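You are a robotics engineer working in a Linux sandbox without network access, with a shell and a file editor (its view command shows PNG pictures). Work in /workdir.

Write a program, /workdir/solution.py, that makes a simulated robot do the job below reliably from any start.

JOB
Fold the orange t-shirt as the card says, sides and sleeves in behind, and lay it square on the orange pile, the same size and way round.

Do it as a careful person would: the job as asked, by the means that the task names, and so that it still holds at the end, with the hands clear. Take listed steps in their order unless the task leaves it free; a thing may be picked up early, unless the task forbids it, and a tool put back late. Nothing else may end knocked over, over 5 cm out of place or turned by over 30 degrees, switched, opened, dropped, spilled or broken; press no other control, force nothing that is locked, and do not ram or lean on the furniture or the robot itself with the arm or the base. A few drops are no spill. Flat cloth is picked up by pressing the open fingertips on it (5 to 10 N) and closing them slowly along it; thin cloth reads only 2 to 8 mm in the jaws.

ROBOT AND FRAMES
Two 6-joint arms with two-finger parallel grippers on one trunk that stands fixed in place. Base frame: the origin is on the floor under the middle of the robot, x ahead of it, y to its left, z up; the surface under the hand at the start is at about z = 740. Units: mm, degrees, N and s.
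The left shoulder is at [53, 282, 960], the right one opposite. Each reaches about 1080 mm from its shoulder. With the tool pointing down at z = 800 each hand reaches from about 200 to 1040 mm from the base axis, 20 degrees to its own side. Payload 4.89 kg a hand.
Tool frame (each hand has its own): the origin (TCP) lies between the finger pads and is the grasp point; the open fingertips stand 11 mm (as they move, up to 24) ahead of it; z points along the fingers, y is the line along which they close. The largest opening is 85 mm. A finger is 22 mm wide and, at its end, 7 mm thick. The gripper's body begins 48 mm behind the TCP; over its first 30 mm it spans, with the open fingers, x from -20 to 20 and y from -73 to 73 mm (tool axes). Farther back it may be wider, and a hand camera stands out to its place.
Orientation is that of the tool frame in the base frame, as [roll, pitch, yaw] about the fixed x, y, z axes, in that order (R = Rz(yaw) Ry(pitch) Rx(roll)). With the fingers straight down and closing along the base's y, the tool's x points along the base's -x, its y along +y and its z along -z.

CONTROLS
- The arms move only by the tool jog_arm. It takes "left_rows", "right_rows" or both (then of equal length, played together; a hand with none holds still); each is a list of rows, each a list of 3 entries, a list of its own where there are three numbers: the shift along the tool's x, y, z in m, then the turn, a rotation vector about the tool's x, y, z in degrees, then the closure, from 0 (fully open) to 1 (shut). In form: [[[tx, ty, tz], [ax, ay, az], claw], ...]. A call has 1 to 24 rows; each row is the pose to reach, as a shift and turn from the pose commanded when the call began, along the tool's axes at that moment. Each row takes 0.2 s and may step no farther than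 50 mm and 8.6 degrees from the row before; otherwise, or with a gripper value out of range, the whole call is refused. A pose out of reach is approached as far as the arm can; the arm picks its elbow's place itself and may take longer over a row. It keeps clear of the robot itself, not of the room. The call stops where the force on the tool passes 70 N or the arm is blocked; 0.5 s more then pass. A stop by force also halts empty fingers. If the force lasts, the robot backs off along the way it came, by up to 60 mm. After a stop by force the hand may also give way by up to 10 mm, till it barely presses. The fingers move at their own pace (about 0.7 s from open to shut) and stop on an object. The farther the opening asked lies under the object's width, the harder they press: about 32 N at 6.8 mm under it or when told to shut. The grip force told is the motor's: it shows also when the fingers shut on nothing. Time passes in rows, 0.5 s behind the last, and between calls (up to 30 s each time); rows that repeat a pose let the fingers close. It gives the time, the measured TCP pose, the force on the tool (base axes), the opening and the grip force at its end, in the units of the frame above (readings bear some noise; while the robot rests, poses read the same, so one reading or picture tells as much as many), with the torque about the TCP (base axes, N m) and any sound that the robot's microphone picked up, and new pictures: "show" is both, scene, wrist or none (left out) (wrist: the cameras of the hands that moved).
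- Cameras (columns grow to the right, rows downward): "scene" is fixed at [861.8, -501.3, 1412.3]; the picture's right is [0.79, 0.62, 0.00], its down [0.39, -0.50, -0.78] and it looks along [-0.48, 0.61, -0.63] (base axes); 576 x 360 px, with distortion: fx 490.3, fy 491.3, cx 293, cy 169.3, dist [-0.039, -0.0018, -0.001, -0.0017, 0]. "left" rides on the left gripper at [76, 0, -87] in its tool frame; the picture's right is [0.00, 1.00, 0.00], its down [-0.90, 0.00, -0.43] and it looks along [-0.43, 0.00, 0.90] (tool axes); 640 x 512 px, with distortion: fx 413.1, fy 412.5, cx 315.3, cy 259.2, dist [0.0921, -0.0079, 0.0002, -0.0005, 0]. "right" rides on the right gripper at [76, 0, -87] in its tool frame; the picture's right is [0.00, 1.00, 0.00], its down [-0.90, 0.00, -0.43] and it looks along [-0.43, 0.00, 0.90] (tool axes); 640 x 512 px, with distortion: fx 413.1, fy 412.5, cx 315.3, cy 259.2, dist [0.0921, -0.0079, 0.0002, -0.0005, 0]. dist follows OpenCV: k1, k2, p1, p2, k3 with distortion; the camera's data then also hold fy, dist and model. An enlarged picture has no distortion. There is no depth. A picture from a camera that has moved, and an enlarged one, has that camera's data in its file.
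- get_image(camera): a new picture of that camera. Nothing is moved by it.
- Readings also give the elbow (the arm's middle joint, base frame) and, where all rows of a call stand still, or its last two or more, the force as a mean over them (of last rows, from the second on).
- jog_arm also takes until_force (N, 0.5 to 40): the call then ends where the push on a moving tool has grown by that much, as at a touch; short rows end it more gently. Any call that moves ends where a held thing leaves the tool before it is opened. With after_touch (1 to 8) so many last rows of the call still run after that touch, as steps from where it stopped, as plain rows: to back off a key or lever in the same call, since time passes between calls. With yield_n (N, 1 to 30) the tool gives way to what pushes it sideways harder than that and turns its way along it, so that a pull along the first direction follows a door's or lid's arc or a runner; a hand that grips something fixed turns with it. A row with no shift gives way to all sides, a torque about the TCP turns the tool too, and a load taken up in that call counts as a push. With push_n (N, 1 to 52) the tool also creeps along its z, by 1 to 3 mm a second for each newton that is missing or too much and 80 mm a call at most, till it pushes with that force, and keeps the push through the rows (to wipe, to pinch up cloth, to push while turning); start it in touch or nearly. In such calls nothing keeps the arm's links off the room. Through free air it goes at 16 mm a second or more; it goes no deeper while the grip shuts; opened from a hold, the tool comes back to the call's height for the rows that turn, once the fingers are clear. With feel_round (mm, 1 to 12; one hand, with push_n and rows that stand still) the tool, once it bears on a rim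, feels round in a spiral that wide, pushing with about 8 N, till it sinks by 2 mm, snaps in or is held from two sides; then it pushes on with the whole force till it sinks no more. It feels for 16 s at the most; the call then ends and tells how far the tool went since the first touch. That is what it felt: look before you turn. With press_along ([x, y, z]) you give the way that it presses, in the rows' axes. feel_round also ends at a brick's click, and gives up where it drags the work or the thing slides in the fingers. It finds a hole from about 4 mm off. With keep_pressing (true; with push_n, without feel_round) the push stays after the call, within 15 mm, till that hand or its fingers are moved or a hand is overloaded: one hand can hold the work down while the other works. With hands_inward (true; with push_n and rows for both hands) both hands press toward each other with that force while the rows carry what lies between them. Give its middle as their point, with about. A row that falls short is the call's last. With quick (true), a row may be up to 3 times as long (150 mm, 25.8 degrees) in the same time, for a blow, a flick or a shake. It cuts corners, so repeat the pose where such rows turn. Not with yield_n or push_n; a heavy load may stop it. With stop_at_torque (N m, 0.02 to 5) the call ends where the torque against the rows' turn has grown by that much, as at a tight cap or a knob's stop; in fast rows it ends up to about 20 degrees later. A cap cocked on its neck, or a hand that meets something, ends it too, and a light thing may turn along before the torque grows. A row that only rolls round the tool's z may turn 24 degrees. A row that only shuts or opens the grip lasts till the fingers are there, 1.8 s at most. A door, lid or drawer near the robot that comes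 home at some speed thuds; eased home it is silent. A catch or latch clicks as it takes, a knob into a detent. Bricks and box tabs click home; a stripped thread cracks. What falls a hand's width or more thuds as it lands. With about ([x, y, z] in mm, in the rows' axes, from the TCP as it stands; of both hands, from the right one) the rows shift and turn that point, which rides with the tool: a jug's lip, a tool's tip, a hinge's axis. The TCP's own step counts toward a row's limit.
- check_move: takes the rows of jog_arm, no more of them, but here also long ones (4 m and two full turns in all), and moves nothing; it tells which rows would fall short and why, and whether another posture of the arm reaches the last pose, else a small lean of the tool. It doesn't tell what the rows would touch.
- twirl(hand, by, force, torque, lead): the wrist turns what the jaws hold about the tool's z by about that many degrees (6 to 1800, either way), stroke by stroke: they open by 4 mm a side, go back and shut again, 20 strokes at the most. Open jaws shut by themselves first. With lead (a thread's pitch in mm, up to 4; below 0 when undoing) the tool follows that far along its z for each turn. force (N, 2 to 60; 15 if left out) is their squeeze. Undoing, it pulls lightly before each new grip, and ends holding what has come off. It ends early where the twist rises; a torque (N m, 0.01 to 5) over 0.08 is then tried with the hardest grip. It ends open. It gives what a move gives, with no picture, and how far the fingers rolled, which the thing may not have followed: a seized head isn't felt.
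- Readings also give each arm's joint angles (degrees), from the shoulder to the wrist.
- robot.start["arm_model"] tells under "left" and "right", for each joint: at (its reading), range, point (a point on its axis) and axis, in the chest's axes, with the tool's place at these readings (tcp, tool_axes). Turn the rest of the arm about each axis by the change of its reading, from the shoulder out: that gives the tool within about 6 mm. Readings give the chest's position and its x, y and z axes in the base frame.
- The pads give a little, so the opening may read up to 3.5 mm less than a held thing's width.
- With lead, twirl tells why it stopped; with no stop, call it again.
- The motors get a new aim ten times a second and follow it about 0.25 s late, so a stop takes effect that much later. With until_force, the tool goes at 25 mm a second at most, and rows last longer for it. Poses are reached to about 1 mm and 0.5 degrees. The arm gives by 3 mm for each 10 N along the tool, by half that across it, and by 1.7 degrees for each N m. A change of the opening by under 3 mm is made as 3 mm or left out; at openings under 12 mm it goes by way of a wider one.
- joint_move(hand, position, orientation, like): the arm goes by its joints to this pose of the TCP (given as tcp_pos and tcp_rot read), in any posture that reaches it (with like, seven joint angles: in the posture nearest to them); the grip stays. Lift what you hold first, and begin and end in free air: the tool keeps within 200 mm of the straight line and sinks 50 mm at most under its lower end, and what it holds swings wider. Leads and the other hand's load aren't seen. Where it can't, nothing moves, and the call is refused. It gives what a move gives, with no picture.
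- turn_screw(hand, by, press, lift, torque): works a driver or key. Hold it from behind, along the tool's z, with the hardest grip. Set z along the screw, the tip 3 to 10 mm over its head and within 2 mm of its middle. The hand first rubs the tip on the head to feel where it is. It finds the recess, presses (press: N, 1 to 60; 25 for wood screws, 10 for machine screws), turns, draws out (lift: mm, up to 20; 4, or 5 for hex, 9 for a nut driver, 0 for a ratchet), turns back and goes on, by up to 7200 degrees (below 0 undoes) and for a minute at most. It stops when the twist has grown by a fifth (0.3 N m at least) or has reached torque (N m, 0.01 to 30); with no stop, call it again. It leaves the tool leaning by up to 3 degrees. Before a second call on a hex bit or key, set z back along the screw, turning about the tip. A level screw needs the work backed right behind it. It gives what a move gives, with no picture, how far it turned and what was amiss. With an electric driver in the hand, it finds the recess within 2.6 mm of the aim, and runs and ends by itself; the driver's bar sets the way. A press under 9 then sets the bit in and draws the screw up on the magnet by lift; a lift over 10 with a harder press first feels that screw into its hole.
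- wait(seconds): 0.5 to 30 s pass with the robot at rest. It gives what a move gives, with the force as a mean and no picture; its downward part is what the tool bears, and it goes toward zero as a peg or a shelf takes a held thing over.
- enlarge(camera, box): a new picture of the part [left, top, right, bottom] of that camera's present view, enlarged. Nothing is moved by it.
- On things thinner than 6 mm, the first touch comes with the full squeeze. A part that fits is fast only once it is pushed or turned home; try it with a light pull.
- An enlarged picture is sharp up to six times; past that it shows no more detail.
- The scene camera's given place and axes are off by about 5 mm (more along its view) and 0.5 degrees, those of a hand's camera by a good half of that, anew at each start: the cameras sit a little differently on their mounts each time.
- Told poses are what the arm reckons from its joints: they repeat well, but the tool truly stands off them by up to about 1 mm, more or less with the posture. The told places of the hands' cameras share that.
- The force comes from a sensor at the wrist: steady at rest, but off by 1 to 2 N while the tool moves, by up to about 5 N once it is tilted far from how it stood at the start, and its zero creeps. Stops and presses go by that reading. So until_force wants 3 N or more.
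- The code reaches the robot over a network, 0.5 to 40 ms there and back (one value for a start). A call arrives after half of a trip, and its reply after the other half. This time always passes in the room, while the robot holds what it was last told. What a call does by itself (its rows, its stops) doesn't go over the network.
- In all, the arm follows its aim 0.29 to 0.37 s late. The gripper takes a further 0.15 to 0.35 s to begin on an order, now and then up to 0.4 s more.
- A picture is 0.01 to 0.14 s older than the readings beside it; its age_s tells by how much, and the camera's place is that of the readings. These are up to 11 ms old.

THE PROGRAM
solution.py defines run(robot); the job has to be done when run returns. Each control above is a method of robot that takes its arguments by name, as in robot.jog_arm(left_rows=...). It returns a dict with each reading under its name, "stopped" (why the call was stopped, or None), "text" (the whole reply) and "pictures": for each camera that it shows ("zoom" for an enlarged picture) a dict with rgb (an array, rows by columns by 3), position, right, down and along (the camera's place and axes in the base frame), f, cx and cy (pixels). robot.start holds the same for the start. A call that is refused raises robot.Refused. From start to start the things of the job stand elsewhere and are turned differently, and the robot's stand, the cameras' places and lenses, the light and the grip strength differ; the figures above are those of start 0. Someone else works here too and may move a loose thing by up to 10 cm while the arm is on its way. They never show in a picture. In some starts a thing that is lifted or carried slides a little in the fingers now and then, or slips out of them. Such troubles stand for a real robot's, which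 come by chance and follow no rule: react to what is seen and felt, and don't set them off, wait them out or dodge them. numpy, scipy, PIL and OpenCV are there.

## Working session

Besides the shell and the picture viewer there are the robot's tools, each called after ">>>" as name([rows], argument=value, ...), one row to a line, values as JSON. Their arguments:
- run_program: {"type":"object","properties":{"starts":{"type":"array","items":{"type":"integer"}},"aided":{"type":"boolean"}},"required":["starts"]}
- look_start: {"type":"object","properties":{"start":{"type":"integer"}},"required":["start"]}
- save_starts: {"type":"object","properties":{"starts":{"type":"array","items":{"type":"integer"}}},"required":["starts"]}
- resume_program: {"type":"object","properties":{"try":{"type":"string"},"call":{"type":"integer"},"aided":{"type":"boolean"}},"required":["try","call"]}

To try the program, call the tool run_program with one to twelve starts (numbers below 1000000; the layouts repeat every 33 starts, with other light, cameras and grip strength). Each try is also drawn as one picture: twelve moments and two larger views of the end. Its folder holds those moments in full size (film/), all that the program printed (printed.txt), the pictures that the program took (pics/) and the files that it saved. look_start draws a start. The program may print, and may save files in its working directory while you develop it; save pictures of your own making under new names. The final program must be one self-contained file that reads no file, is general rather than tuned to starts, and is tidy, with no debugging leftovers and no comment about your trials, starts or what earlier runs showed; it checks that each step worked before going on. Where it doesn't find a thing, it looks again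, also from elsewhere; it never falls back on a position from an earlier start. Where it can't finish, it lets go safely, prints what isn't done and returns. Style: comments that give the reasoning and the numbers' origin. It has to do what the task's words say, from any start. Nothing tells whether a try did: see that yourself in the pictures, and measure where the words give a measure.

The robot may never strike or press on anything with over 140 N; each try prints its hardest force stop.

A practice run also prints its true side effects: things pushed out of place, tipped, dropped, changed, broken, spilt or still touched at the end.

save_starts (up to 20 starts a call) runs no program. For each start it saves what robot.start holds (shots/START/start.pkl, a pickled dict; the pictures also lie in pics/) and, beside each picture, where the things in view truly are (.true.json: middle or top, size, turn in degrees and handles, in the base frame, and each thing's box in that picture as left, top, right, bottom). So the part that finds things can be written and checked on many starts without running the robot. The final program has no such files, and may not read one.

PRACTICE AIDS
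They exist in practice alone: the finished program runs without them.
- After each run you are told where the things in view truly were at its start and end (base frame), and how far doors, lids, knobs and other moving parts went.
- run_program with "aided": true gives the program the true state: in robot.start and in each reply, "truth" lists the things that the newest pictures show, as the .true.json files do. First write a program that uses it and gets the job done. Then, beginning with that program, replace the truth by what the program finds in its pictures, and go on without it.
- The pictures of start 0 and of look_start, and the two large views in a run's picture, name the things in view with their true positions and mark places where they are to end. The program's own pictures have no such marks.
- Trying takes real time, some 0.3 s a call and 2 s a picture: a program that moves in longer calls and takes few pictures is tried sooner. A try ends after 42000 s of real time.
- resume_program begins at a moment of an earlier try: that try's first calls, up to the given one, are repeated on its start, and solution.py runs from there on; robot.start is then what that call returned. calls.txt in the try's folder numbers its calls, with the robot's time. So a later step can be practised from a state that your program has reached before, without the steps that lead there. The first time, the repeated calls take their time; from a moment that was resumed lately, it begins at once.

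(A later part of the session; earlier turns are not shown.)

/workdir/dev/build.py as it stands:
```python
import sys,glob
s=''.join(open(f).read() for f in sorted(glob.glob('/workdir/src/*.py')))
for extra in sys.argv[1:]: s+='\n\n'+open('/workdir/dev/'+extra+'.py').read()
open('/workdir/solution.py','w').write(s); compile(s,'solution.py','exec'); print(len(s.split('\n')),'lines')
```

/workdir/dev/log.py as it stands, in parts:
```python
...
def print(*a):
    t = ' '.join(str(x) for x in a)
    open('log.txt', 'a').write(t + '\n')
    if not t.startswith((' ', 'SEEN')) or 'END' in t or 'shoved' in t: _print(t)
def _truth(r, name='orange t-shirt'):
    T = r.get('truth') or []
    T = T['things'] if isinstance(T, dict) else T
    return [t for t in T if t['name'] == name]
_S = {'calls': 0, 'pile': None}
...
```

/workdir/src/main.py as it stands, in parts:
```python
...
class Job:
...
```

>>> run_program(starts=[196,197], aided=true)

```text
start 196: the program ran to its end; ended at 169 s after 63 calls; force stops 0; side effects: none; picture: runs/056_start196/film.png
truly, at the start (base frame, mm): orange t-shirt middle [554.0, 116.0, 742.0], its own corners (two of the hem, then the upper outer ends) [[303.0, -19.0, 742.0], [346.0, 311.0, 742.0], [700.0, 352.0, 743.0], [635.0, -149.0, 743.0]], the middle of its top edge [755.0, 90.0, 742.0], 100% lying open; folded orange t-shirt middle [604.0, -409.0, 792.0], turned -63.0 degrees; folded orange t-shirt middle [606.0, -407.0, 771.0], turned -62.0 degrees; folded orange t-shirt middle [604.0, -415.0, 750.0], turned -64.0 degrees
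truly, at the end (base frame, mm): orange t-shirt middle [597.0, -414.0, 814.0], its own corners (two of the hem, then the upper outer ends) [[660.0, -350.0, 805.0], [678.0, -412.0, 807.0], [608.0, -334.0, 822.0], [663.0, -452.0, 822.0]], the middle of its top edge [708.0, -366.0, 804.0], 27% lying open; folded orange t-shirt middle [604.0, -409.0, 792.0], turned -63.0 degrees; folded orange t-shirt middle [606.0, -407.0, 771.0], turned -62.0 degrees; folded orange t-shirt middle [604.0, -415.0, 750.0], turned -64.0 degrees
The shirt is folded; it lies within 7 mm of the middle of the pile and juts out by 1 mm.
      END truth own [[77, 27, 65], [65, -36, 67], [38, 65, 82], [33, -65, 82]] neck [112, -9, 64] corners [[106, -89, 67], [110, 82, 69], [-103, 79, 84], [-108, -84, 81]] top 92.0

start 197: the program ran to its end; ended at 203 s after 80 calls; force stops 0; side effects: none; picture: runs/056_start197/film.png
truly, at the start (base frame, mm): orange t-shirt middle [717.0, -91.0, 742.0], its own corners (two of the hem, then the upper outer ends) [[496.0, -271.0, 742.0], [476.0, 62.0, 742.0], [817.0, 168.0, 743.0], [847.0, -336.0, 743.0]], the middle of its top edge [920.0, -79.0, 742.0], 100% lying open; folded orange t-shirt middle [805.0, -470.0, 792.0], turned -71.0 degrees; folded orange t-shirt middle [809.0, -465.0, 771.0], turned -70.0 degrees; folded orange t-shirt middle [806.0, -471.0, 750.0], turned -72.0 degrees
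truly, at the end (base frame, mm): orange t-shirt middle [803.0, -471.0, 814.0], its own corners (two of the hem, then the upper outer ends) [[877.0, -402.0, 805.0], [883.0, -485.0, 814.0], [835.0, -406.0, 823.0], [869.0, -503.0, 814.0]], the middle of its top edge [915.0, -435.0, 802.0], 28% lying open; folded orange t-shirt middle [805.0, -471.0, 792.0], turned -70.0 degrees; folded orange t-shirt middle [808.0, -466.0, 771.0], turned -69.0 degrees; folded orange t-shirt middle [805.0, -469.0, 750.0], turned -71.0 degrees
   shoved 100 t 107.9 call 42 l: w 85.1 g 0.1 F [0.1, 0.2, -1.1] r: w 84.8 g 0.1 F [1.0, 1.2, -0.7]
The shirt is folded; it lies within 5 mm of the middle of the pile and juts out by 2 mm.
   shoved -93.33542058807987 t 192.0 call 73 l: w 85.1 g 0.0 F [-0.3, -0.1, -0.5] r: w 84.8 g 0.1 F [-1.0, -0.1, 0.0]
      END truth own [[91, 40, 65], [69, -40, 74], [50, 51, 83], [49, -52, 74]] neck [116, -4, 62] corners [[104, -92, 66], [110, 88, 69], [-100, 82, 80], [-107, -80, 83]] top 92.0
```

```bash
cd /workdir && python3 dev/stereo.py 056 | sed 's/out L.*fill/fill/' && tail -22 runs/056_start197/log.txt | cut -c1-200
```

```text
056_start196 z | len 229 wid 184 med 174 low 165 out 5/5 yaw 0.4 v0 -1 | u -115..113 v -92..91 fill 0.90 median 83 p90 89 max 92
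056_start197 z | len 227 wid 187 med 177 low 166 out 4/6 yaw -1.3 v0 -0 | u -110..116 v -95..90 fill 0.90 median 85 p90 89 max 92
      mismatch 0.00 refit [0.7 0.8 1.3]
   pinched t 84.1 call 33 l: w 7.2 g 12.0 F [-1.6, -0.6, 6.1] r: w 84.8 g 0.0 F [-0.1, 0.3, 0.0]
   holds t 93.2 call 35 l: w 4.5 g 20.8 F [-1.0, 0.5, 0.0] r: w 84.8 g 0.1 F [-0.4, 0.2, -0.1]
      mismatch 0.00 refit 
SEEN folded packet [812.3  36.3] 193.3 t 97.4 call 37 edges  [1,2,1,1,0] [1,1,0,0,1] [-2,-1,3,3,2]
      seen truth own [[203, -2, 4], [192, 28, 7], [133, -62, 10], [139, 68, 10]] neck [215, -1, 2] corners [[5, 79, 21], [5, -79, 8], [213, -83, 5], [205, 90, 5]] top 34.0
   packet [813.8  36.6] 193.3 length 227.7
      packet truth own [[205, -2, 4], [193, 28, 7], [134, -62, 10], [140, 68, 10]] neck [216, -1, 2] corners [[6, 79, 21], [7, -79, 8], [214, -83, 5], [207, 90, 5]] top 34.0
      print True [ 805.7 -470.    18.9] err [ 0.7 -0.3 -0.1]
   shoved 100 t 107.9 call 42 l: w 85.1 g 0.1 F [0.1, 0.2, -1.1] r: w 84.8 g 0.1 F [1.0, 1.2, -0.7]
      print True [ 771.5 -380.    21.7] err [ 1.4 -0.6 -0.3]
      mismatch 0.01 refit [3.4 0.5 1.4]
   pinched t 119.3 call 46 l: w 6.7 g 17.6 F [2.6, 0.6, 8.2] r: w 7.7 g 20.2 F [1.3, 1.7, 8.9]
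      print True [ 771.5 -376.1   22.2] err [2.9 3.  0.2]
      print False [ 763.7 -375.9    0. ] err [ -4.4   6.1 -22. ]
   holds t 133.8 call 51 l: w 6.1 g 15.4 F [1.8, 0.6, 1.8] r: w 7.2 g 19.0 F [1.8, 2.0, 0.0]
      print True [ 790.6 -376.7   17.7] err [20.4 -4.6 -4.3]
The shirt is folded; it lies within 5 mm of the middle of the pile and juts out by 2 mm.
      print True [ 791.  -376.7   17.6] err [20.7 -4.8 -4.4]
   shoved -93.33542058807987 t 192.0 call 73 l: w 85.1 g 0.0 F [-0.3, -0.1, -0.5] r: w 84.8 g 0.1 F [-1.0, -0.1, 0.0]
      print True [ 825.6 -467.7   15.9] err [20.5 -3.9 -4.1]
      END truth own [[91, 40, 65], [69, -40, 74], [50, 51, 83], [49, -52, 74]] neck [116, -4, 62] corners [[104, -92, 66], [110, 88, 69], [-100, 82, 80], [-107, -80, 83]] top 92.0
```

View /workdir/dev/v.png

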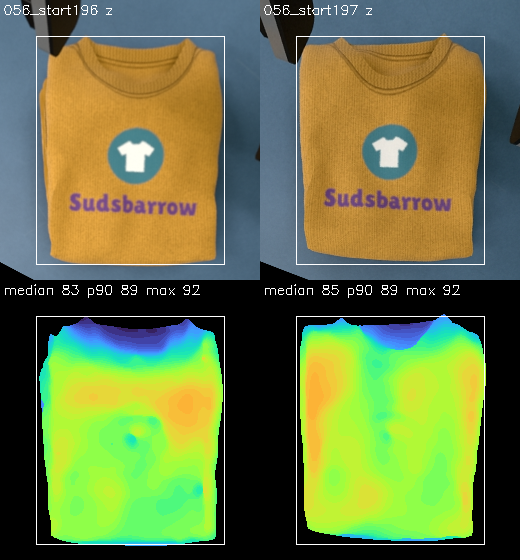

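```bash
cd /workdir && cat > dev/slip.py <<'EOF'
_carry = Job.carry
def carry(self, ways, **o):
    if 'case' not in _S:
        x = _truth(self.arms.robot.start)[0]['centre'][0]; _S['n'] = 0
        _S['case'] = min(((662, 1, 'left', 6), (619, 2, 'left', 9), (699, 3, 'right', 9), (640, 5, 'right', 5)), key=lambda c: abs(c[0] - x))
    _S['n'] += 1; _, n, hand, row = _S['case']
    if _S['n'] == n:
        print('LOSING', _S['case']); told = self.arms.as_told
        def once(rows):
            self.arms.as_told = told; t = told(rows)
            for r in t[hand + '_rows'][row:row + 4]: r[2] = 0.7
            return t
        self.arms.as_told = once
    _carry(self, ways, **o)
Job.carry = carry
EOF
python3 dev/build.py log slip
```

```text
1133 lines
```

>>> run_program(starts=[166,167,169,177], aided=true)

```text
start 166: the program ran to its end; ended at 48 s after 22 calls; force stops 0; side effects: none; picture: runs/057_start166/film.png
truly, at the start (base frame, mm): orange t-shirt middle [662.0, 5.0, 742.0], its own corners (two of the hem, then the upper outer ends) [[423.0, -151.0, 742.0], [439.0, 182.0, 742.0], [789.0, 251.0, 743.0], [765.0, -253.0, 743.0]], the middle of its top edge [865.0, -5.0, 742.0], 100% lying open; folded orange t-shirt middle [548.0, -481.0, 792.0], turned -87.0 degrees; folded orange t-shirt middle [555.0, -472.0, 771.0], turned -85.0 degrees; folded orange t-shirt middle [550.0, -481.0, 750.0], turned -88.0 degrees
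truly, at the end (base frame, mm): orange t-shirt middle [655.0, -5.0, 744.0], its own corners (two of the hem, then the upper outer ends) [[420.0, -152.0, 742.0], [437.0, 155.0, 742.0], [778.0, 67.0, 751.0], [766.0, -248.0, 743.0]], the middle of its top edge [857.0, 4.0, 742.0], 92% lying open; folded orange t-shirt middle [548.0, -481.0, 792.0], turned -87.0 degrees; folded orange t-shirt middle [555.0, -472.0, 771.0], turned -85.0 degrees; folded orange t-shirt middle [550.0, -481.0, 750.0], turned -88.0 degrees
LOSING (662, 1, 'left', 6)
Trouble with the open shirt: the left hand has lost the cloth
NOT RECOGNISED
Not done: the shirt is not neatly on its pile (the open shirt has lost its shape).
      END truth own [[-111, 335, 2], [-78, 641, 2], [258, 535, 11], [230, 221, 3]] neck [334, 468, 2] corners [[301, 619, 5], [-72, 647, 8], [-111, 335, 2], [230, 221, 3]] top 26.0

start 167: the program ran to its end; ended at 158 s after 66 calls; force stops 0; side effects: none; picture: runs/057_start167/film.png
truly, at the start (base frame, mm): orange t-shirt middle [619.0, 65.0, 742.0], its own corners (two of the hem, then the upper outer ends) [[425.0, -144.0, 742.0], [359.0, 183.0, 742.0], [682.0, 335.0, 743.0], [781.0, -160.0, 743.0]], the middle of its top edge [818.0, 105.0, 742.0], 100% lying open; folded orange t-shirt middle [639.0, -355.0, 792.0], turned -95.0 degrees; folded orange t-shirt middle [645.0, -353.0, 771.0], turned -93.0 degrees; folded orange t-shirt middle [639.0, -361.0, 750.0], turned -96.0 degrees
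truly, at the end (base frame, mm): orange t-shirt middle [623.0, 31.0, 745.0], its own corners (two of the hem, then the upper outer ends) [[424.0, -71.0, 762.0], [398.0, 13.0, 756.0], [735.0, 24.0, 755.0], [777.0, -150.0, 743.0]], the middle of its top edge [812.0, 105.0, 742.0], 72% lying open; folded orange t-shirt middle [639.0, -355.0, 792.0], turned -95.0 degrees; folded orange t-shirt middle [645.0, -353.0, 771.0], turned -93.0 degrees; folded orange t-shirt middle [639.0, -361.0, 750.0], turned -96.0 degrees
LOSING (619, 2, 'left', 9)
Trouble with the shirt with one side folded: the left hand has lost the cloth
Trouble with the shirt with one side folded: the shirt is no longer where it was seen
Trouble with the shirt with one side folded: the shirt is no longer where it was seen
Trouble with the shirt with one side folded: the shirt is no longer where it was seen
Trouble with the shirt with one side folded: the shirt is no longer where it was seen
Trouble with the shirt with one side folded: the shirt is no longer where it was seen
Trouble with the shirt with one side folded: the shirt is no longer where it was seen
Trouble with the shirt with one side folded: the shirt is no longer where it was seen
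Trouble with the shirt with one side folded: the shirt is no longer where it was seen
Trouble with the shirt with one side folded: the shirt is no longer where it was seen
Trouble with the shirt with one side folded: the shirt is no longer where it was seen
Not done: the shirt is not neatly on its pile (there is no getting on with the shirt with one side folded).
      END truth own [[-239, 264, 22], [-272, 346, 16], [63, 386, 15], [120, 216, 3]] neck [132, 473, 2] corners [[120, 216, 3], [107, 551, 6], [-302, 422, 13], [-241, 233, 12]] top 25.0

start 169: the program ran to its end; ended at 96 s after 37 calls; force stops 0; side effects: none; picture: runs/057_start169/film.png
truly, at the start (base frame, mm): orange t-shirt middle [699.0, 91.0, 742.0], its own corners (two of the hem, then the upper outer ends) [[472.0, -82.0, 742.0], [463.0, 251.0, 742.0], [807.0, 346.0, 743.0], [821.0, -158.0, 743.0]], the middle of its top edge [902.0, 97.0, 742.0], 100% lying open; folded orange t-shirt middle [514.0, -279.0, 792.0], turned -90.0 degrees; folded orange t-shirt middle [522.0, -273.0, 771.0], turned -89.0 degrees; folded orange t-shirt middle [514.0, -282.0, 750.0], turned -91.0 degrees
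truly, at the end (base frame, mm): orange t-shirt middle [707.0, 102.0, 748.0], its own corners (two of the hem, then the upper outer ends) [[659.0, 144.0, 764.0], [513.0, 144.0, 758.0], [809.0, 42.0, 756.0], [814.0, 166.0, 751.0]], the middle of its top edge [896.0, 102.0, 742.0], 44% lying open; folded orange t-shirt middle [514.0, -279.0, 792.0], turned -90.0 degrees; folded orange t-shirt middle [522.0, -273.0, 771.0], turned -89.0 degrees; folded orange t-shirt middle [514.0, -282.0, 750.0], turned -91.0 degrees
LOSING (699, 3, 'right', 9)
Trouble with the shirt with both sides folded: the right hand has lost the cloth
Trouble with the shirt with both sides folded: the shirt is no longer where it was seen
NOT RECOGNISED
Not done: the shirt is not neatly on its pile (the shirt with both sides folded has lost its shape).
      END truth own [[145, 423, 24], [-1, 423, 18], [295, 321, 16], [300, 445, 11]] neck [382, 381, 2] corners [[377, 293, 9], [378, 464, 4], [-44, 448, 5], [-28, 398, 15]] top 35.0

start 177: the program ran to its end; ended at 133 s after 51 calls; force stops 0; side effects: none; picture: runs/057_start177/film.png
truly, at the start (base frame, mm): orange t-shirt middle [640.0, 34.0, 742.0], its own corners (two of the hem, then the upper outer ends) [[440.0, -170.0, 742.0], [384.0, 159.0, 742.0], [710.0, 302.0, 743.0], [796.0, -195.0, 743.0]], the middle of its top edge [840.0, 68.0, 742.0], 100% lying open; folded orange t-shirt middle [581.0, -365.0, 792.0], turned -90.0 degrees; folded orange t-shirt middle [588.0, -360.0, 771.0], turned -89.0 degrees; folded orange t-shirt middle [581.0, -368.0, 750.0], turned -92.0 degrees
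truly, at the end (base frame, mm): orange t-shirt middle [638.0, 49.0, 762.0], its own corners (two of the hem, then the upper outer ends) [[590.0, 92.0, 747.0], [548.0, 10.0, 742.0], [560.0, 36.0, 741.0], [575.0, 29.0, 778.0]], the middle of its top edge [601.0, 100.0, 741.0], 22% lying open; folded orange t-shirt middle [581.0, -365.0, 792.0], turned -90.0 degrees; folded orange t-shirt middle [588.0, -360.0, 771.0], turned -89.0 degrees; folded orange t-shirt middle [581.0, -368.0, 750.0], turned -92.0 degrees
LOSING (640, 5, 'right', 5)
Trouble with the folded packet: the right hand has lost the cloth
NOT RECOGNISED
Not done: the shirt is not neatly on its pile (the folded packet has lost its shape).
      END truth own [[9, 457, 7], [-33, 375, 2], [-21, 401, 1], [-6, 394, 38]] neck [20, 465, 1] corners [[161, 450, 32], [10, 518, 4], [-60, 354, 12], [109, 325, 13]] top 68.0
```

```bash
cd /workdir && wc -l src/main.py && sed -n 1,420p src/main.py
```

```text
1025 src/main.py
"""Fold a t-shirt that lies face down, and lay it collar up on its pile.

1. Both hands fold the left side in, then the right side, each with its sleeve.
2. Both hands fold the hem up to the shoulders. The packet now lies face down.
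3. One hand slides the packet half a turn round on the table. Turning it over end over end
   (step 4) reverses it, and two hands that hold it cannot change places.
4. Both hands lift it by the corners of its fold (from one hand it would hang in pleats) and
   draw it across the pile from the far edge to the near one, which leaves it face up.
5. One hand pats it flat and nudges its sides straight.

A shirt too near the table's edge or the pile is first drawn aside. A pile too far off for the
left arm is slid nearer for step 4, and back afterwards. After every step the hand cameras tell
which stage the shirt is in and where it lies, and the next step is chosen from that.

Units are mm, degrees and N. Places on a garment are (u, v): u runs toward the collar, v to
the left of that.
"""
from collections import namedtuple
from itertools import product

import cv2
import numpy as np
from scipy.spatial.transform import Rotation

HANDS = ('left', 'right')
SIDE = {'left': 1, 'right': -1}
X, Y, Z = np.eye(3)
TABLE = 740.0


class Trouble(Exception):
    """A step did not go as planned."""


# ---------------------------------------------------------------------------------- geometry

def unit(v):
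    return v / max(np.linalg.norm(v), 1e-12)


def heading(degrees):
    return np.array([np.cos(np.radians(degrees)), np.sin(np.radians(degrees)), 0.0])


def bearing(v):
    return np.degrees(np.arctan2(v[1], v[0]))


def wrapped(degrees):
    return (degrees + 180) % 360 - 180


class Frame:
    """Level axes of a garment. Called with (u, v, height over the table), it gives that point."""

    def __init__(self, origin, yaw):
        self.origin = np.array([origin[0], origin[1], TABLE])
        self.yaw = yaw
        self.U, self.V = heading(yaw), heading(yaw + 90)

    def __call__(self, u=0.0, v=0.0, height=0.0):
        u, v, height = (np.asarray(a, float)[..., None] for a in (u, v, height))
        return self.origin + u * self.U + v * self.V + height * Z

    def local(self, point):
        return (point - self.origin) @ self.U, (point - self.origin) @ self.V

    def moved(self, u, v, turn=0.0):
        return Frame(self(u, v), self.yaw + turn)


# ------------------------------------------------------------------------------------ seeing

# Half the outline of the open shirt as the hand cameras measure it, from the middle of the hem:
# hem corner, armpit, both ends of the cuff, shoulder seam, foot and point of the collar, nape.
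HALF_SHIRT = [(0, 166.5), (262, 167), (248, 205), (338, 261), (408, 140), (433, 68), (448, 54), (433, 25)]
# The side creases, by their distance from the middle. They close in toward the hem, whose short
# flaps spring open by some 14 mm while the packet hangs, and which must stay hidden under the collar.
AT_HEM, AT_SHOULDER = 76.0, 88.5
SHOULDER = 425.0      # where they meet the shoulder seams
CREASE = 213.0        # the cross fold: with its loop, the packet is then as long as the pile
PILE_SIZE = (229.0, 189.0)
PILE_OUTLINE = np.array([(-1, 1), (1, 1), (1, -1), (-1, -1)]) * PILE_SIZE / 2
PILE_HEIGHT = 62.0    # three pieces of 21 mm
LOGO_TO_MIDDLE = 23.5  # the print on a folded piece: a round logo this far below the middle,
LOGO_TO_WORD = 49.0    # and a purple word, 130 mm long, this much lower still


def outline(left_folded=False, right_folded=False):
    """Corners of the shirt, clockwise from above, with the given sides folded in."""
    narrow = [(0, AT_HEM), (SHOULDER, AT_SHOULDER)] + HALF_SHIRT[5:]
    left, right = (narrow if folded else HALF_SHIRT for folded in (left_folded, right_folded))
    return np.array(left + [(u, -v) for u, v in right[::-1]], float)


def packet_outline():
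    """Corners of the strip with its hem folded up, from the middle of that crease."""
    corners = outline(True, True) - (CREASE + 6, 0)  # the loop takes 6 mm
    corners[[0, -1]] = (0, (AT_HEM + AT_SHOULDER) / 2), (0, -(AT_HEM + AT_SHOULDER) / 2)
    return corners


def middle_of(corners):
    return (corners.min(0) + corners.max(0)) / 2


class View:
    """One picture, sorted into orange cloth (1), blue table (-1) and anything else (0)."""

    def __init__(self, picture, offset):
        self.camera = picture
        self.axes = np.array([picture['right'], picture['down'], picture['along']])
        self.offset = offset  # how far the camera sits off its told place, in those axes
        r, g, b = np.moveaxis(cv2.GaussianBlur(picture['rgb'].astype(np.float32), (0, 0), 0.7), 2, 0)
        # Red against blue does not change with the light: about 0.6 on the cloth and -0.15 on the
        # table. The black fingers mirror both colours, but dimly.
        warmth = (r - b) / (r + b + 1)
        self.kind = (((warmth > 0.27) & (r > 75)) * 1.0 - ((warmth < 0) & (b > 45))).astype(np.float32)
        # Blue over green is about 0.3 on the cloth and 1.1 on its purple ink; red over green is 1.5 on both.
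        self.purple = ((r > 1.25 * g) & (b > 0.72 * g) & (r > 60)).astype(np.float32)

    def place(self):
        return self.camera['position'] + self.offset @ self.axes

    def at(self, points, image=None):
        """What the picture shows at a grid of points in the room (0 outside it)."""
        cam = self.camera
        x, y, depth = np.moveaxis((points - self.place()) @ self.axes.T, -1, 0)
        x, y = x / np.maximum(depth, 1.0), y / np.maximum(depth, 1.0)
        r2 = np.minimum(x * x + y * y, 2.0)
        k1, k2, p1, p2, k3 = cam['dist']
        gain = 1 + r2 * (k1 + r2 * (k2 + r2 * k3))
        col = cam['cx'] + cam['f'] * (x * gain + 2 * p1 * x * y + p2 * (r2 + 2 * x * x))
        row = cam['cy'] + cam['fy'] * (y * gain + 2 * p2 * x * y + p1 * (r2 + 2 * y * y))
        col, row = (np.clip(a, -9, 9999).astype(np.float32) for a in (col, row))
        return cv2.remap(self.kind if image is None else image, col, row, cv2.INTER_NEAREST)


def grid(frame, u_range, v_range, step, height):
    u, v = np.meshgrid(np.arange(*u_range, step), np.arange(*v_range, step), indexing='ij')
    return u, v, frame(u, v, height)


def border(corners, spacing=6.0):
    """Points along an outline, clear of its corners, and their outward normals."""
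    points, normals = [], []
    for a, b in zip(corners, np.roll(corners, -1, 0)):
        length = np.linalg.norm(b - a)
        along = (b - a) / length
        for s in np.arange(5.0, length - 4.0, spacing):
            points.append(a + s * along)
            normals.append((-along[1], along[0]))
    return np.array(points), np.array(normals)


def edge_offsets(views, frame, points, normals, height, span):
    """How far outside each point the nearest edge of cloth against table lies; nan if none shows."""
    s = np.arange(-span - 4, span + 7.0, 0.5)
    rays = points[:, None] + s[:, None] * normals[:, None]
    total, count = np.zeros(len(points)), np.zeros(len(points))
    for view in views:
        kind = view.at(frame(rays[..., 0], rays[..., 1], height))
        # 4 mm of cloth, then no more cloth, and table within the next 6 mm (the edge is blurred).
        run = np.lib.stride_tricks.sliding_window_view(kind, 20, axis=1)
        edge = (run[..., :8] > 0).all(2) & (run[..., 8:] <= 0).all(2) & (run[..., 8:] < 0).any(2)
        where = np.where(edge, s[7:-12] + 0.25, np.inf)
        nearest = where[np.arange(len(where)), np.abs(where).argmin(1)]
        seen = np.isfinite(nearest)
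        total += np.where(seen, nearest, 0)
        count += seen
    return np.where(count > 0, total / np.maximum(count, 1), np.nan)


def best_step(rows, offsets, span):
    """Least squares in which edges that disagree with the rest count less and less."""
    step = np.zeros(rows.shape[1])
    for scale in (span, 6.0, 3.0, 2.0):
        weight = 1 / (1 + ((offsets - rows @ step) / scale) ** 2)
        step = np.linalg.solve(rows.T * weight @ rows + 0.3 * np.eye(len(step)), rows.T * weight @ offsets)
    return step


def frame_rows(points, normals):
    """How far each point moves outward as its frame shifts by 1 mm each way, or turns by a degree."""
    return np.c_[normals, np.radians(points[:, 0] * normals[:, 1] - points[:, 1] * normals[:, 0])]


def fit(views, frame, corners, height):
    """Shift and turn the frame until the outline lies on the edges in the pictures."""
    points, normals = border(corners)
    for span in (30, 20, 12, 12):
        offsets = edge_offsets(views, frame, points, normals, height, span)
        seen = np.isfinite(offsets)
        if seen.sum() < 20:
            break
        frame = frame.moved(*best_step(frame_rows(points, normals)[seen], offsets[seen], span))
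    return frame


def camera_offset(views, frame, corners, height):
    """How far a camera sits off its told place, from its views of a thing that lay still.

    The error turns with the hand while the thing does not, which tells the two apart.
    """
    points, normals = border(corners)
    outward = normals @ (frame.U, frame.V)
    rows, offsets = [], []
    for view in views:
        ray = frame(*points.T, height) - view.place()
        # A camera that truly stands farther along a normal, or higher, shows that edge farther in.
        inward = outward - ((outward * ray).sum(1) / ray[:, 2])[:, None] * Z
        rows.append(np.c_[frame_rows(points, normals), -inward @ view.axes.T])
        offsets.append(edge_offsets([view], frame, points, normals, height, 15))
    rows, offsets = np.concatenate(rows), np.concatenate(offsets)
    seen = np.isfinite(offsets)
    return best_step(rows[seen], offsets[seen], 15)[3:]


def mismatch(views, frame, corners, height, slack=9.0):
    """Share of the outline in view that has table `slack` mm inside it or cloth that far outside."""
    points, normals = border(corners)
    rays = points[:, None] + np.array([-slack, slack, slack])[:, None] * normals[:, None]
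    wrong = seen = 0
    for view in views:
        # A thick edge hides some table beyond it, so the outside is tried at the cloth's top too.
        inside, low, high = view.at(frame(rays[..., 0], rays[..., 1], np.array([0, 0, 3 * height]))).T
        wrong += ((inside < 0) | ((low > 0) & (high > 0))).sum()
        seen += ((inside != 0) | (low != 0)).sum()
    return wrong / seen if seen >= 10 else 1.0


def search(views, corners, yaws, without=None):
    """The frame in which the outline covers most cloth and has most table round it.

    All of the table within the arms' reach is searched, but for the pile (`without`).
    """
    step = 5.0
    x, y, points = grid(Frame((0, 0), 0), (-100, 1350), (-1000, 900), step, 4.0)
    kind = np.clip(sum(view.at(points) for view in views), -1, 1)
    if without is not None:
        u, v = without.local(points)
        kind[(abs(u) < PILE_SIZE[0] / 2 + 10) & (abs(v) < PILE_SIZE[1] / 2 + 10)] = -1
    middle = middle_of(corners)
    radius = int(np.linalg.norm(corners - middle, axis=1).max() / step) + 7
    best = (-np.inf, None)
    for yaw in yaws:
        shape = np.zeros((2 * radius + 1,) * 2, np.uint8)
        turned = Frame((0, 0), yaw)(*(corners - middle).T)
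        cv2.fillPoly(shape, [np.round(turned[:, 1::-1] / step + radius).astype(np.int32)], 1)
        template = (2.0 * shape - cv2.dilate(shape, np.ones((11, 11), np.uint8))).astype(np.float32)
        score = cv2.matchTemplate(kind, template, cv2.TM_CCORR)
        i, j = np.unravel_index(score.argmax(), score.shape)
        if score[i, j] > best[0]:
            place = (x[i + radius, j + radius], y[i + radius, j + radius])
            best = (score[i, j], Frame(place, yaw).moved(*-middle))
    return best[1]


def packet_ends(views, frame, height):
    """How far along its frame the packet's crease and the points of its collar lie."""
    collar = packet_outline()[:, 0].max()
    ends = []
    for u, way, across, share in ((0.0, -1, np.arange(-72, 73, 6.0), 50), (collar - 8, 1, np.arange(-72, 73, 2.0), 90)):
        points = np.c_[np.full_like(across, u), across]
        offsets = edge_offsets(views, frame, points, np.tile((way, 0.0), (len(points), 1)), height, 25)
        ends.append(u + way * (np.nanpercentile(offsets, share) if np.isfinite(offsets).any() else 0))
    return ends


def find_print(view, height):
    """Find a folded piece that lies face up at this height, by its print.

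    Gives its frame (origin in the middle) and whether the whole print showed, or (None, False).
    """
    x, y, points = grid(Frame((0, 0), 0), (150, 1150), (-900, 600), 1.5, height)
    cloth = view.at(points) > 0
    near_cloth = cv2.blur(cloth.astype(np.float32), (41, 41)) > 0.35
    purple = (view.at(points, view.purple) > 0) & near_cloth
    count, words = cv2.connectedComponents(cv2.dilate(purple.astype(np.uint8), np.ones((11, 11), np.uint8)))
    rough = None
    for word in sorted((purple & (words == k) for k in range(1, count)), key=np.sum, reverse=True)[:3]:
        if word.sum() < 60:
            break
        ink = np.c_[x[word], y[word]]
        spread, axes = np.linalg.eigh(np.cov(ink.T))
        length = np.sqrt(12 * spread[1])
        for turn in (90, -90):
            # The tall letters at its start tilt the word's axis by 0.7 degrees.
            frame = Frame(ink.mean(0), wrapped(bearing(axes[:, 1]) + turn - 0.7))
            u, v, patch = grid(frame, (14, 100), (-50, 51), 1.0, height)
            plain = view.at(patch) > 0
            radius = np.hypot(u - LOGO_TO_WORD, v)
            # The logo is a hole in the orange, 53 mm across, with cloth all round it.
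            ringed = plain[radius < 18].mean() < 0.1 and plain[(radius > 37) & (radius < 47)].mean() > 0.9
            if ringed and 105 < length < 150:
                logo = ~plain & (radius < 37)
                return frame.moved(u[logo].mean() + LOGO_TO_MIDDLE, v[logo].mean() - 3.0), True
        rough = rough or Frame(ink.mean(0), 0.0).moved(LOGO_TO_WORD + LOGO_TO_MIDDLE, 0)
    return rough, False


def find_pile(views):
    """The pile's frame, as the mean over the views that show its whole print, and whether any does."""
    found = [find_print(view, PILE_HEIGHT - 2) for view in views]
    sure = [frame for frame, whole in found if whole]
    if not sure:
        return next((frame for frame, _ in found if frame), None), False
    return Frame(np.mean([frame.origin for frame in sure], 0), bearing(sum(frame.U for frame in sure))), True


# -------------------------------------------------------------------------------------- arms

Pose = namedtuple('Pose', 'tip R opening')  # `tip` is the point between the fingertips
OPEN = 85.0
CAMERA = np.array([76.0, 0.0, -87.0])       # in the tool frame; it looks 25.5 degrees toward the fingers
BASE = {hand: np.array([60.0, 420.0 * SIDE[hand], 960.0]) for hand in HANDS}  # first joint, from arm_model
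LONGEST = 807.0   # shoulder to first wrist joint: 817 with the elbow straight
NEAREST = 285.0   # wrist to the first joint's axis: any nearer and the arm meets the trunk


def turn(axis, degrees):
    return Rotation.from_rotvec(np.radians(degrees) * unit(axis)).as_matrix()


def upright(yaw):
    """Fingers straight down and closing across this heading, with the camera behind them."""
    return turn(Z, yaw) @ np.diag([-1.0, 1.0, -1.0])


def leaning(R, toward, degrees):
    """The tool with its wrist tipped toward a level direction."""
    return turn(np.cross(Z, toward), degrees) @ R


def shifted(pose, by):
    return pose._replace(tip=pose.tip + by)


def tip_ahead(opening):
    """The fingers swing on 57 mm links: their tips stand 24 mm ahead of the TCP shut, 11 mm open."""
    return 24.0 - 57.0 + np.sqrt(57.0 ** 2 - (opening / 2 - 5) ** 2)


def tcp(pose):
    return pose.tip - pose.R[:, 2] * tip_ahead(pose.opening)


def swing(a, b):
    """The turn from one pose to the other, as a rotation vector in the first one's axes."""
    return Rotation.from_matrix(a.R.T @ b.R).as_rotvec(degrees=True)


def blend(a, b, share):
    R = a.R @ Rotation.from_rotvec(share * swing(a, b), degrees=True).as_matrix()
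    return Pose(a.tip + share * (b.tip - a.tip), R, b.opening)


def homeward(hand, point):
    return unit((BASE[hand] - point) * (X + Y))


def strain(hand, pose):
    """By how many mm a pose is too far for the arm (above 0) or too near (below 0); else 0.

    By arm_model the wrist lies 242 mm behind the TCP and 134 mm beside the arm's plane, and the
    last link before it is 100 mm long.
    """
    x, y, z = tcp(pose) - 242.0 * pose.R[:, 2] - BASE[hand]
    radius = np.hypot(x, y)
    if radius < NEAREST:
        return radius - NEAREST
    plane = np.arctan2(y, x) + SIDE[hand] * np.arcsin(134.0 / radius)
    ahead, up = pose.R[:2, 2] @ (np.cos(plane), np.sin(plane)), pose.R[2, 2]
    link = 100.0 / np.hypot(ahead, up)
    return max(0.0, np.hypot(np.sqrt(radius ** 2 - 134.0 ** 2) + link * up, z - link * ahead) - LONGEST)


def reachable(hand, pose):
    """The pose, leaned about its fingertips as little as brings it within the arm's reach."""
    way = np.sign(strain(hand, pose))
    if not way:
        return pose
    best = leaning(upright(0), way * homeward(hand, pose.tip), 65)[:, 2]  # more lean gains nothing
    axis = np.cross(pose.R[:, 2], best)
    least, most = 0.0, np.degrees(np.arctan2(np.linalg.norm(axis), pose.R[:, 2] @ best))
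    for _ in range(8):
        middle = (least + most) / 2
        if way * strain(hand, pose._replace(R=turn(axis, middle) @ pose.R)) > 0:
            least = middle
        else:
            most = middle
    return pose._replace(R=turn(axis, most) @ pose.R)


def eye(hand, target, height, aside=0.0, yaw=0.0):
    """A pose whose camera looks down at the target, from as nearly above it as the arm gets."""
    place = target + height * (Z - 0.3 * X) + aside * Y  # from a little behind, the tool is upright
    for _ in range(40):
        sight = target - place
        slant = np.degrees(np.arctan2(np.hypot(*sight[:2]), height))
        R = leaning(leaning(upright(yaw), heading(yaw), 25.5), -sight * (X + Y), slant)
        pose = Pose(place + R @ (tip_ahead(OPEN) * Z - CAMERA), R, OPEN)
        way = np.sign(strain(hand, pose))
        if not way:
            break
        place = place + 15.0 * way * homeward(hand, place)
    return pose


class Arms:
    """Moves the hands through poses given in the base frame."""

    def __init__(self, robot):
        self.robot = robot
        self.reading = robot.start
        self.camera_offset = {hand: np.zeros(3) for hand in HANDS}
        self.opening = {hand: min(OPEN, robot.start[hand + '_opening']) for hand in HANDS}

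    def pose(self, hand):
        """The pose last commanded: the measured one, less the 0.3 mm per N that a push gives."""
```

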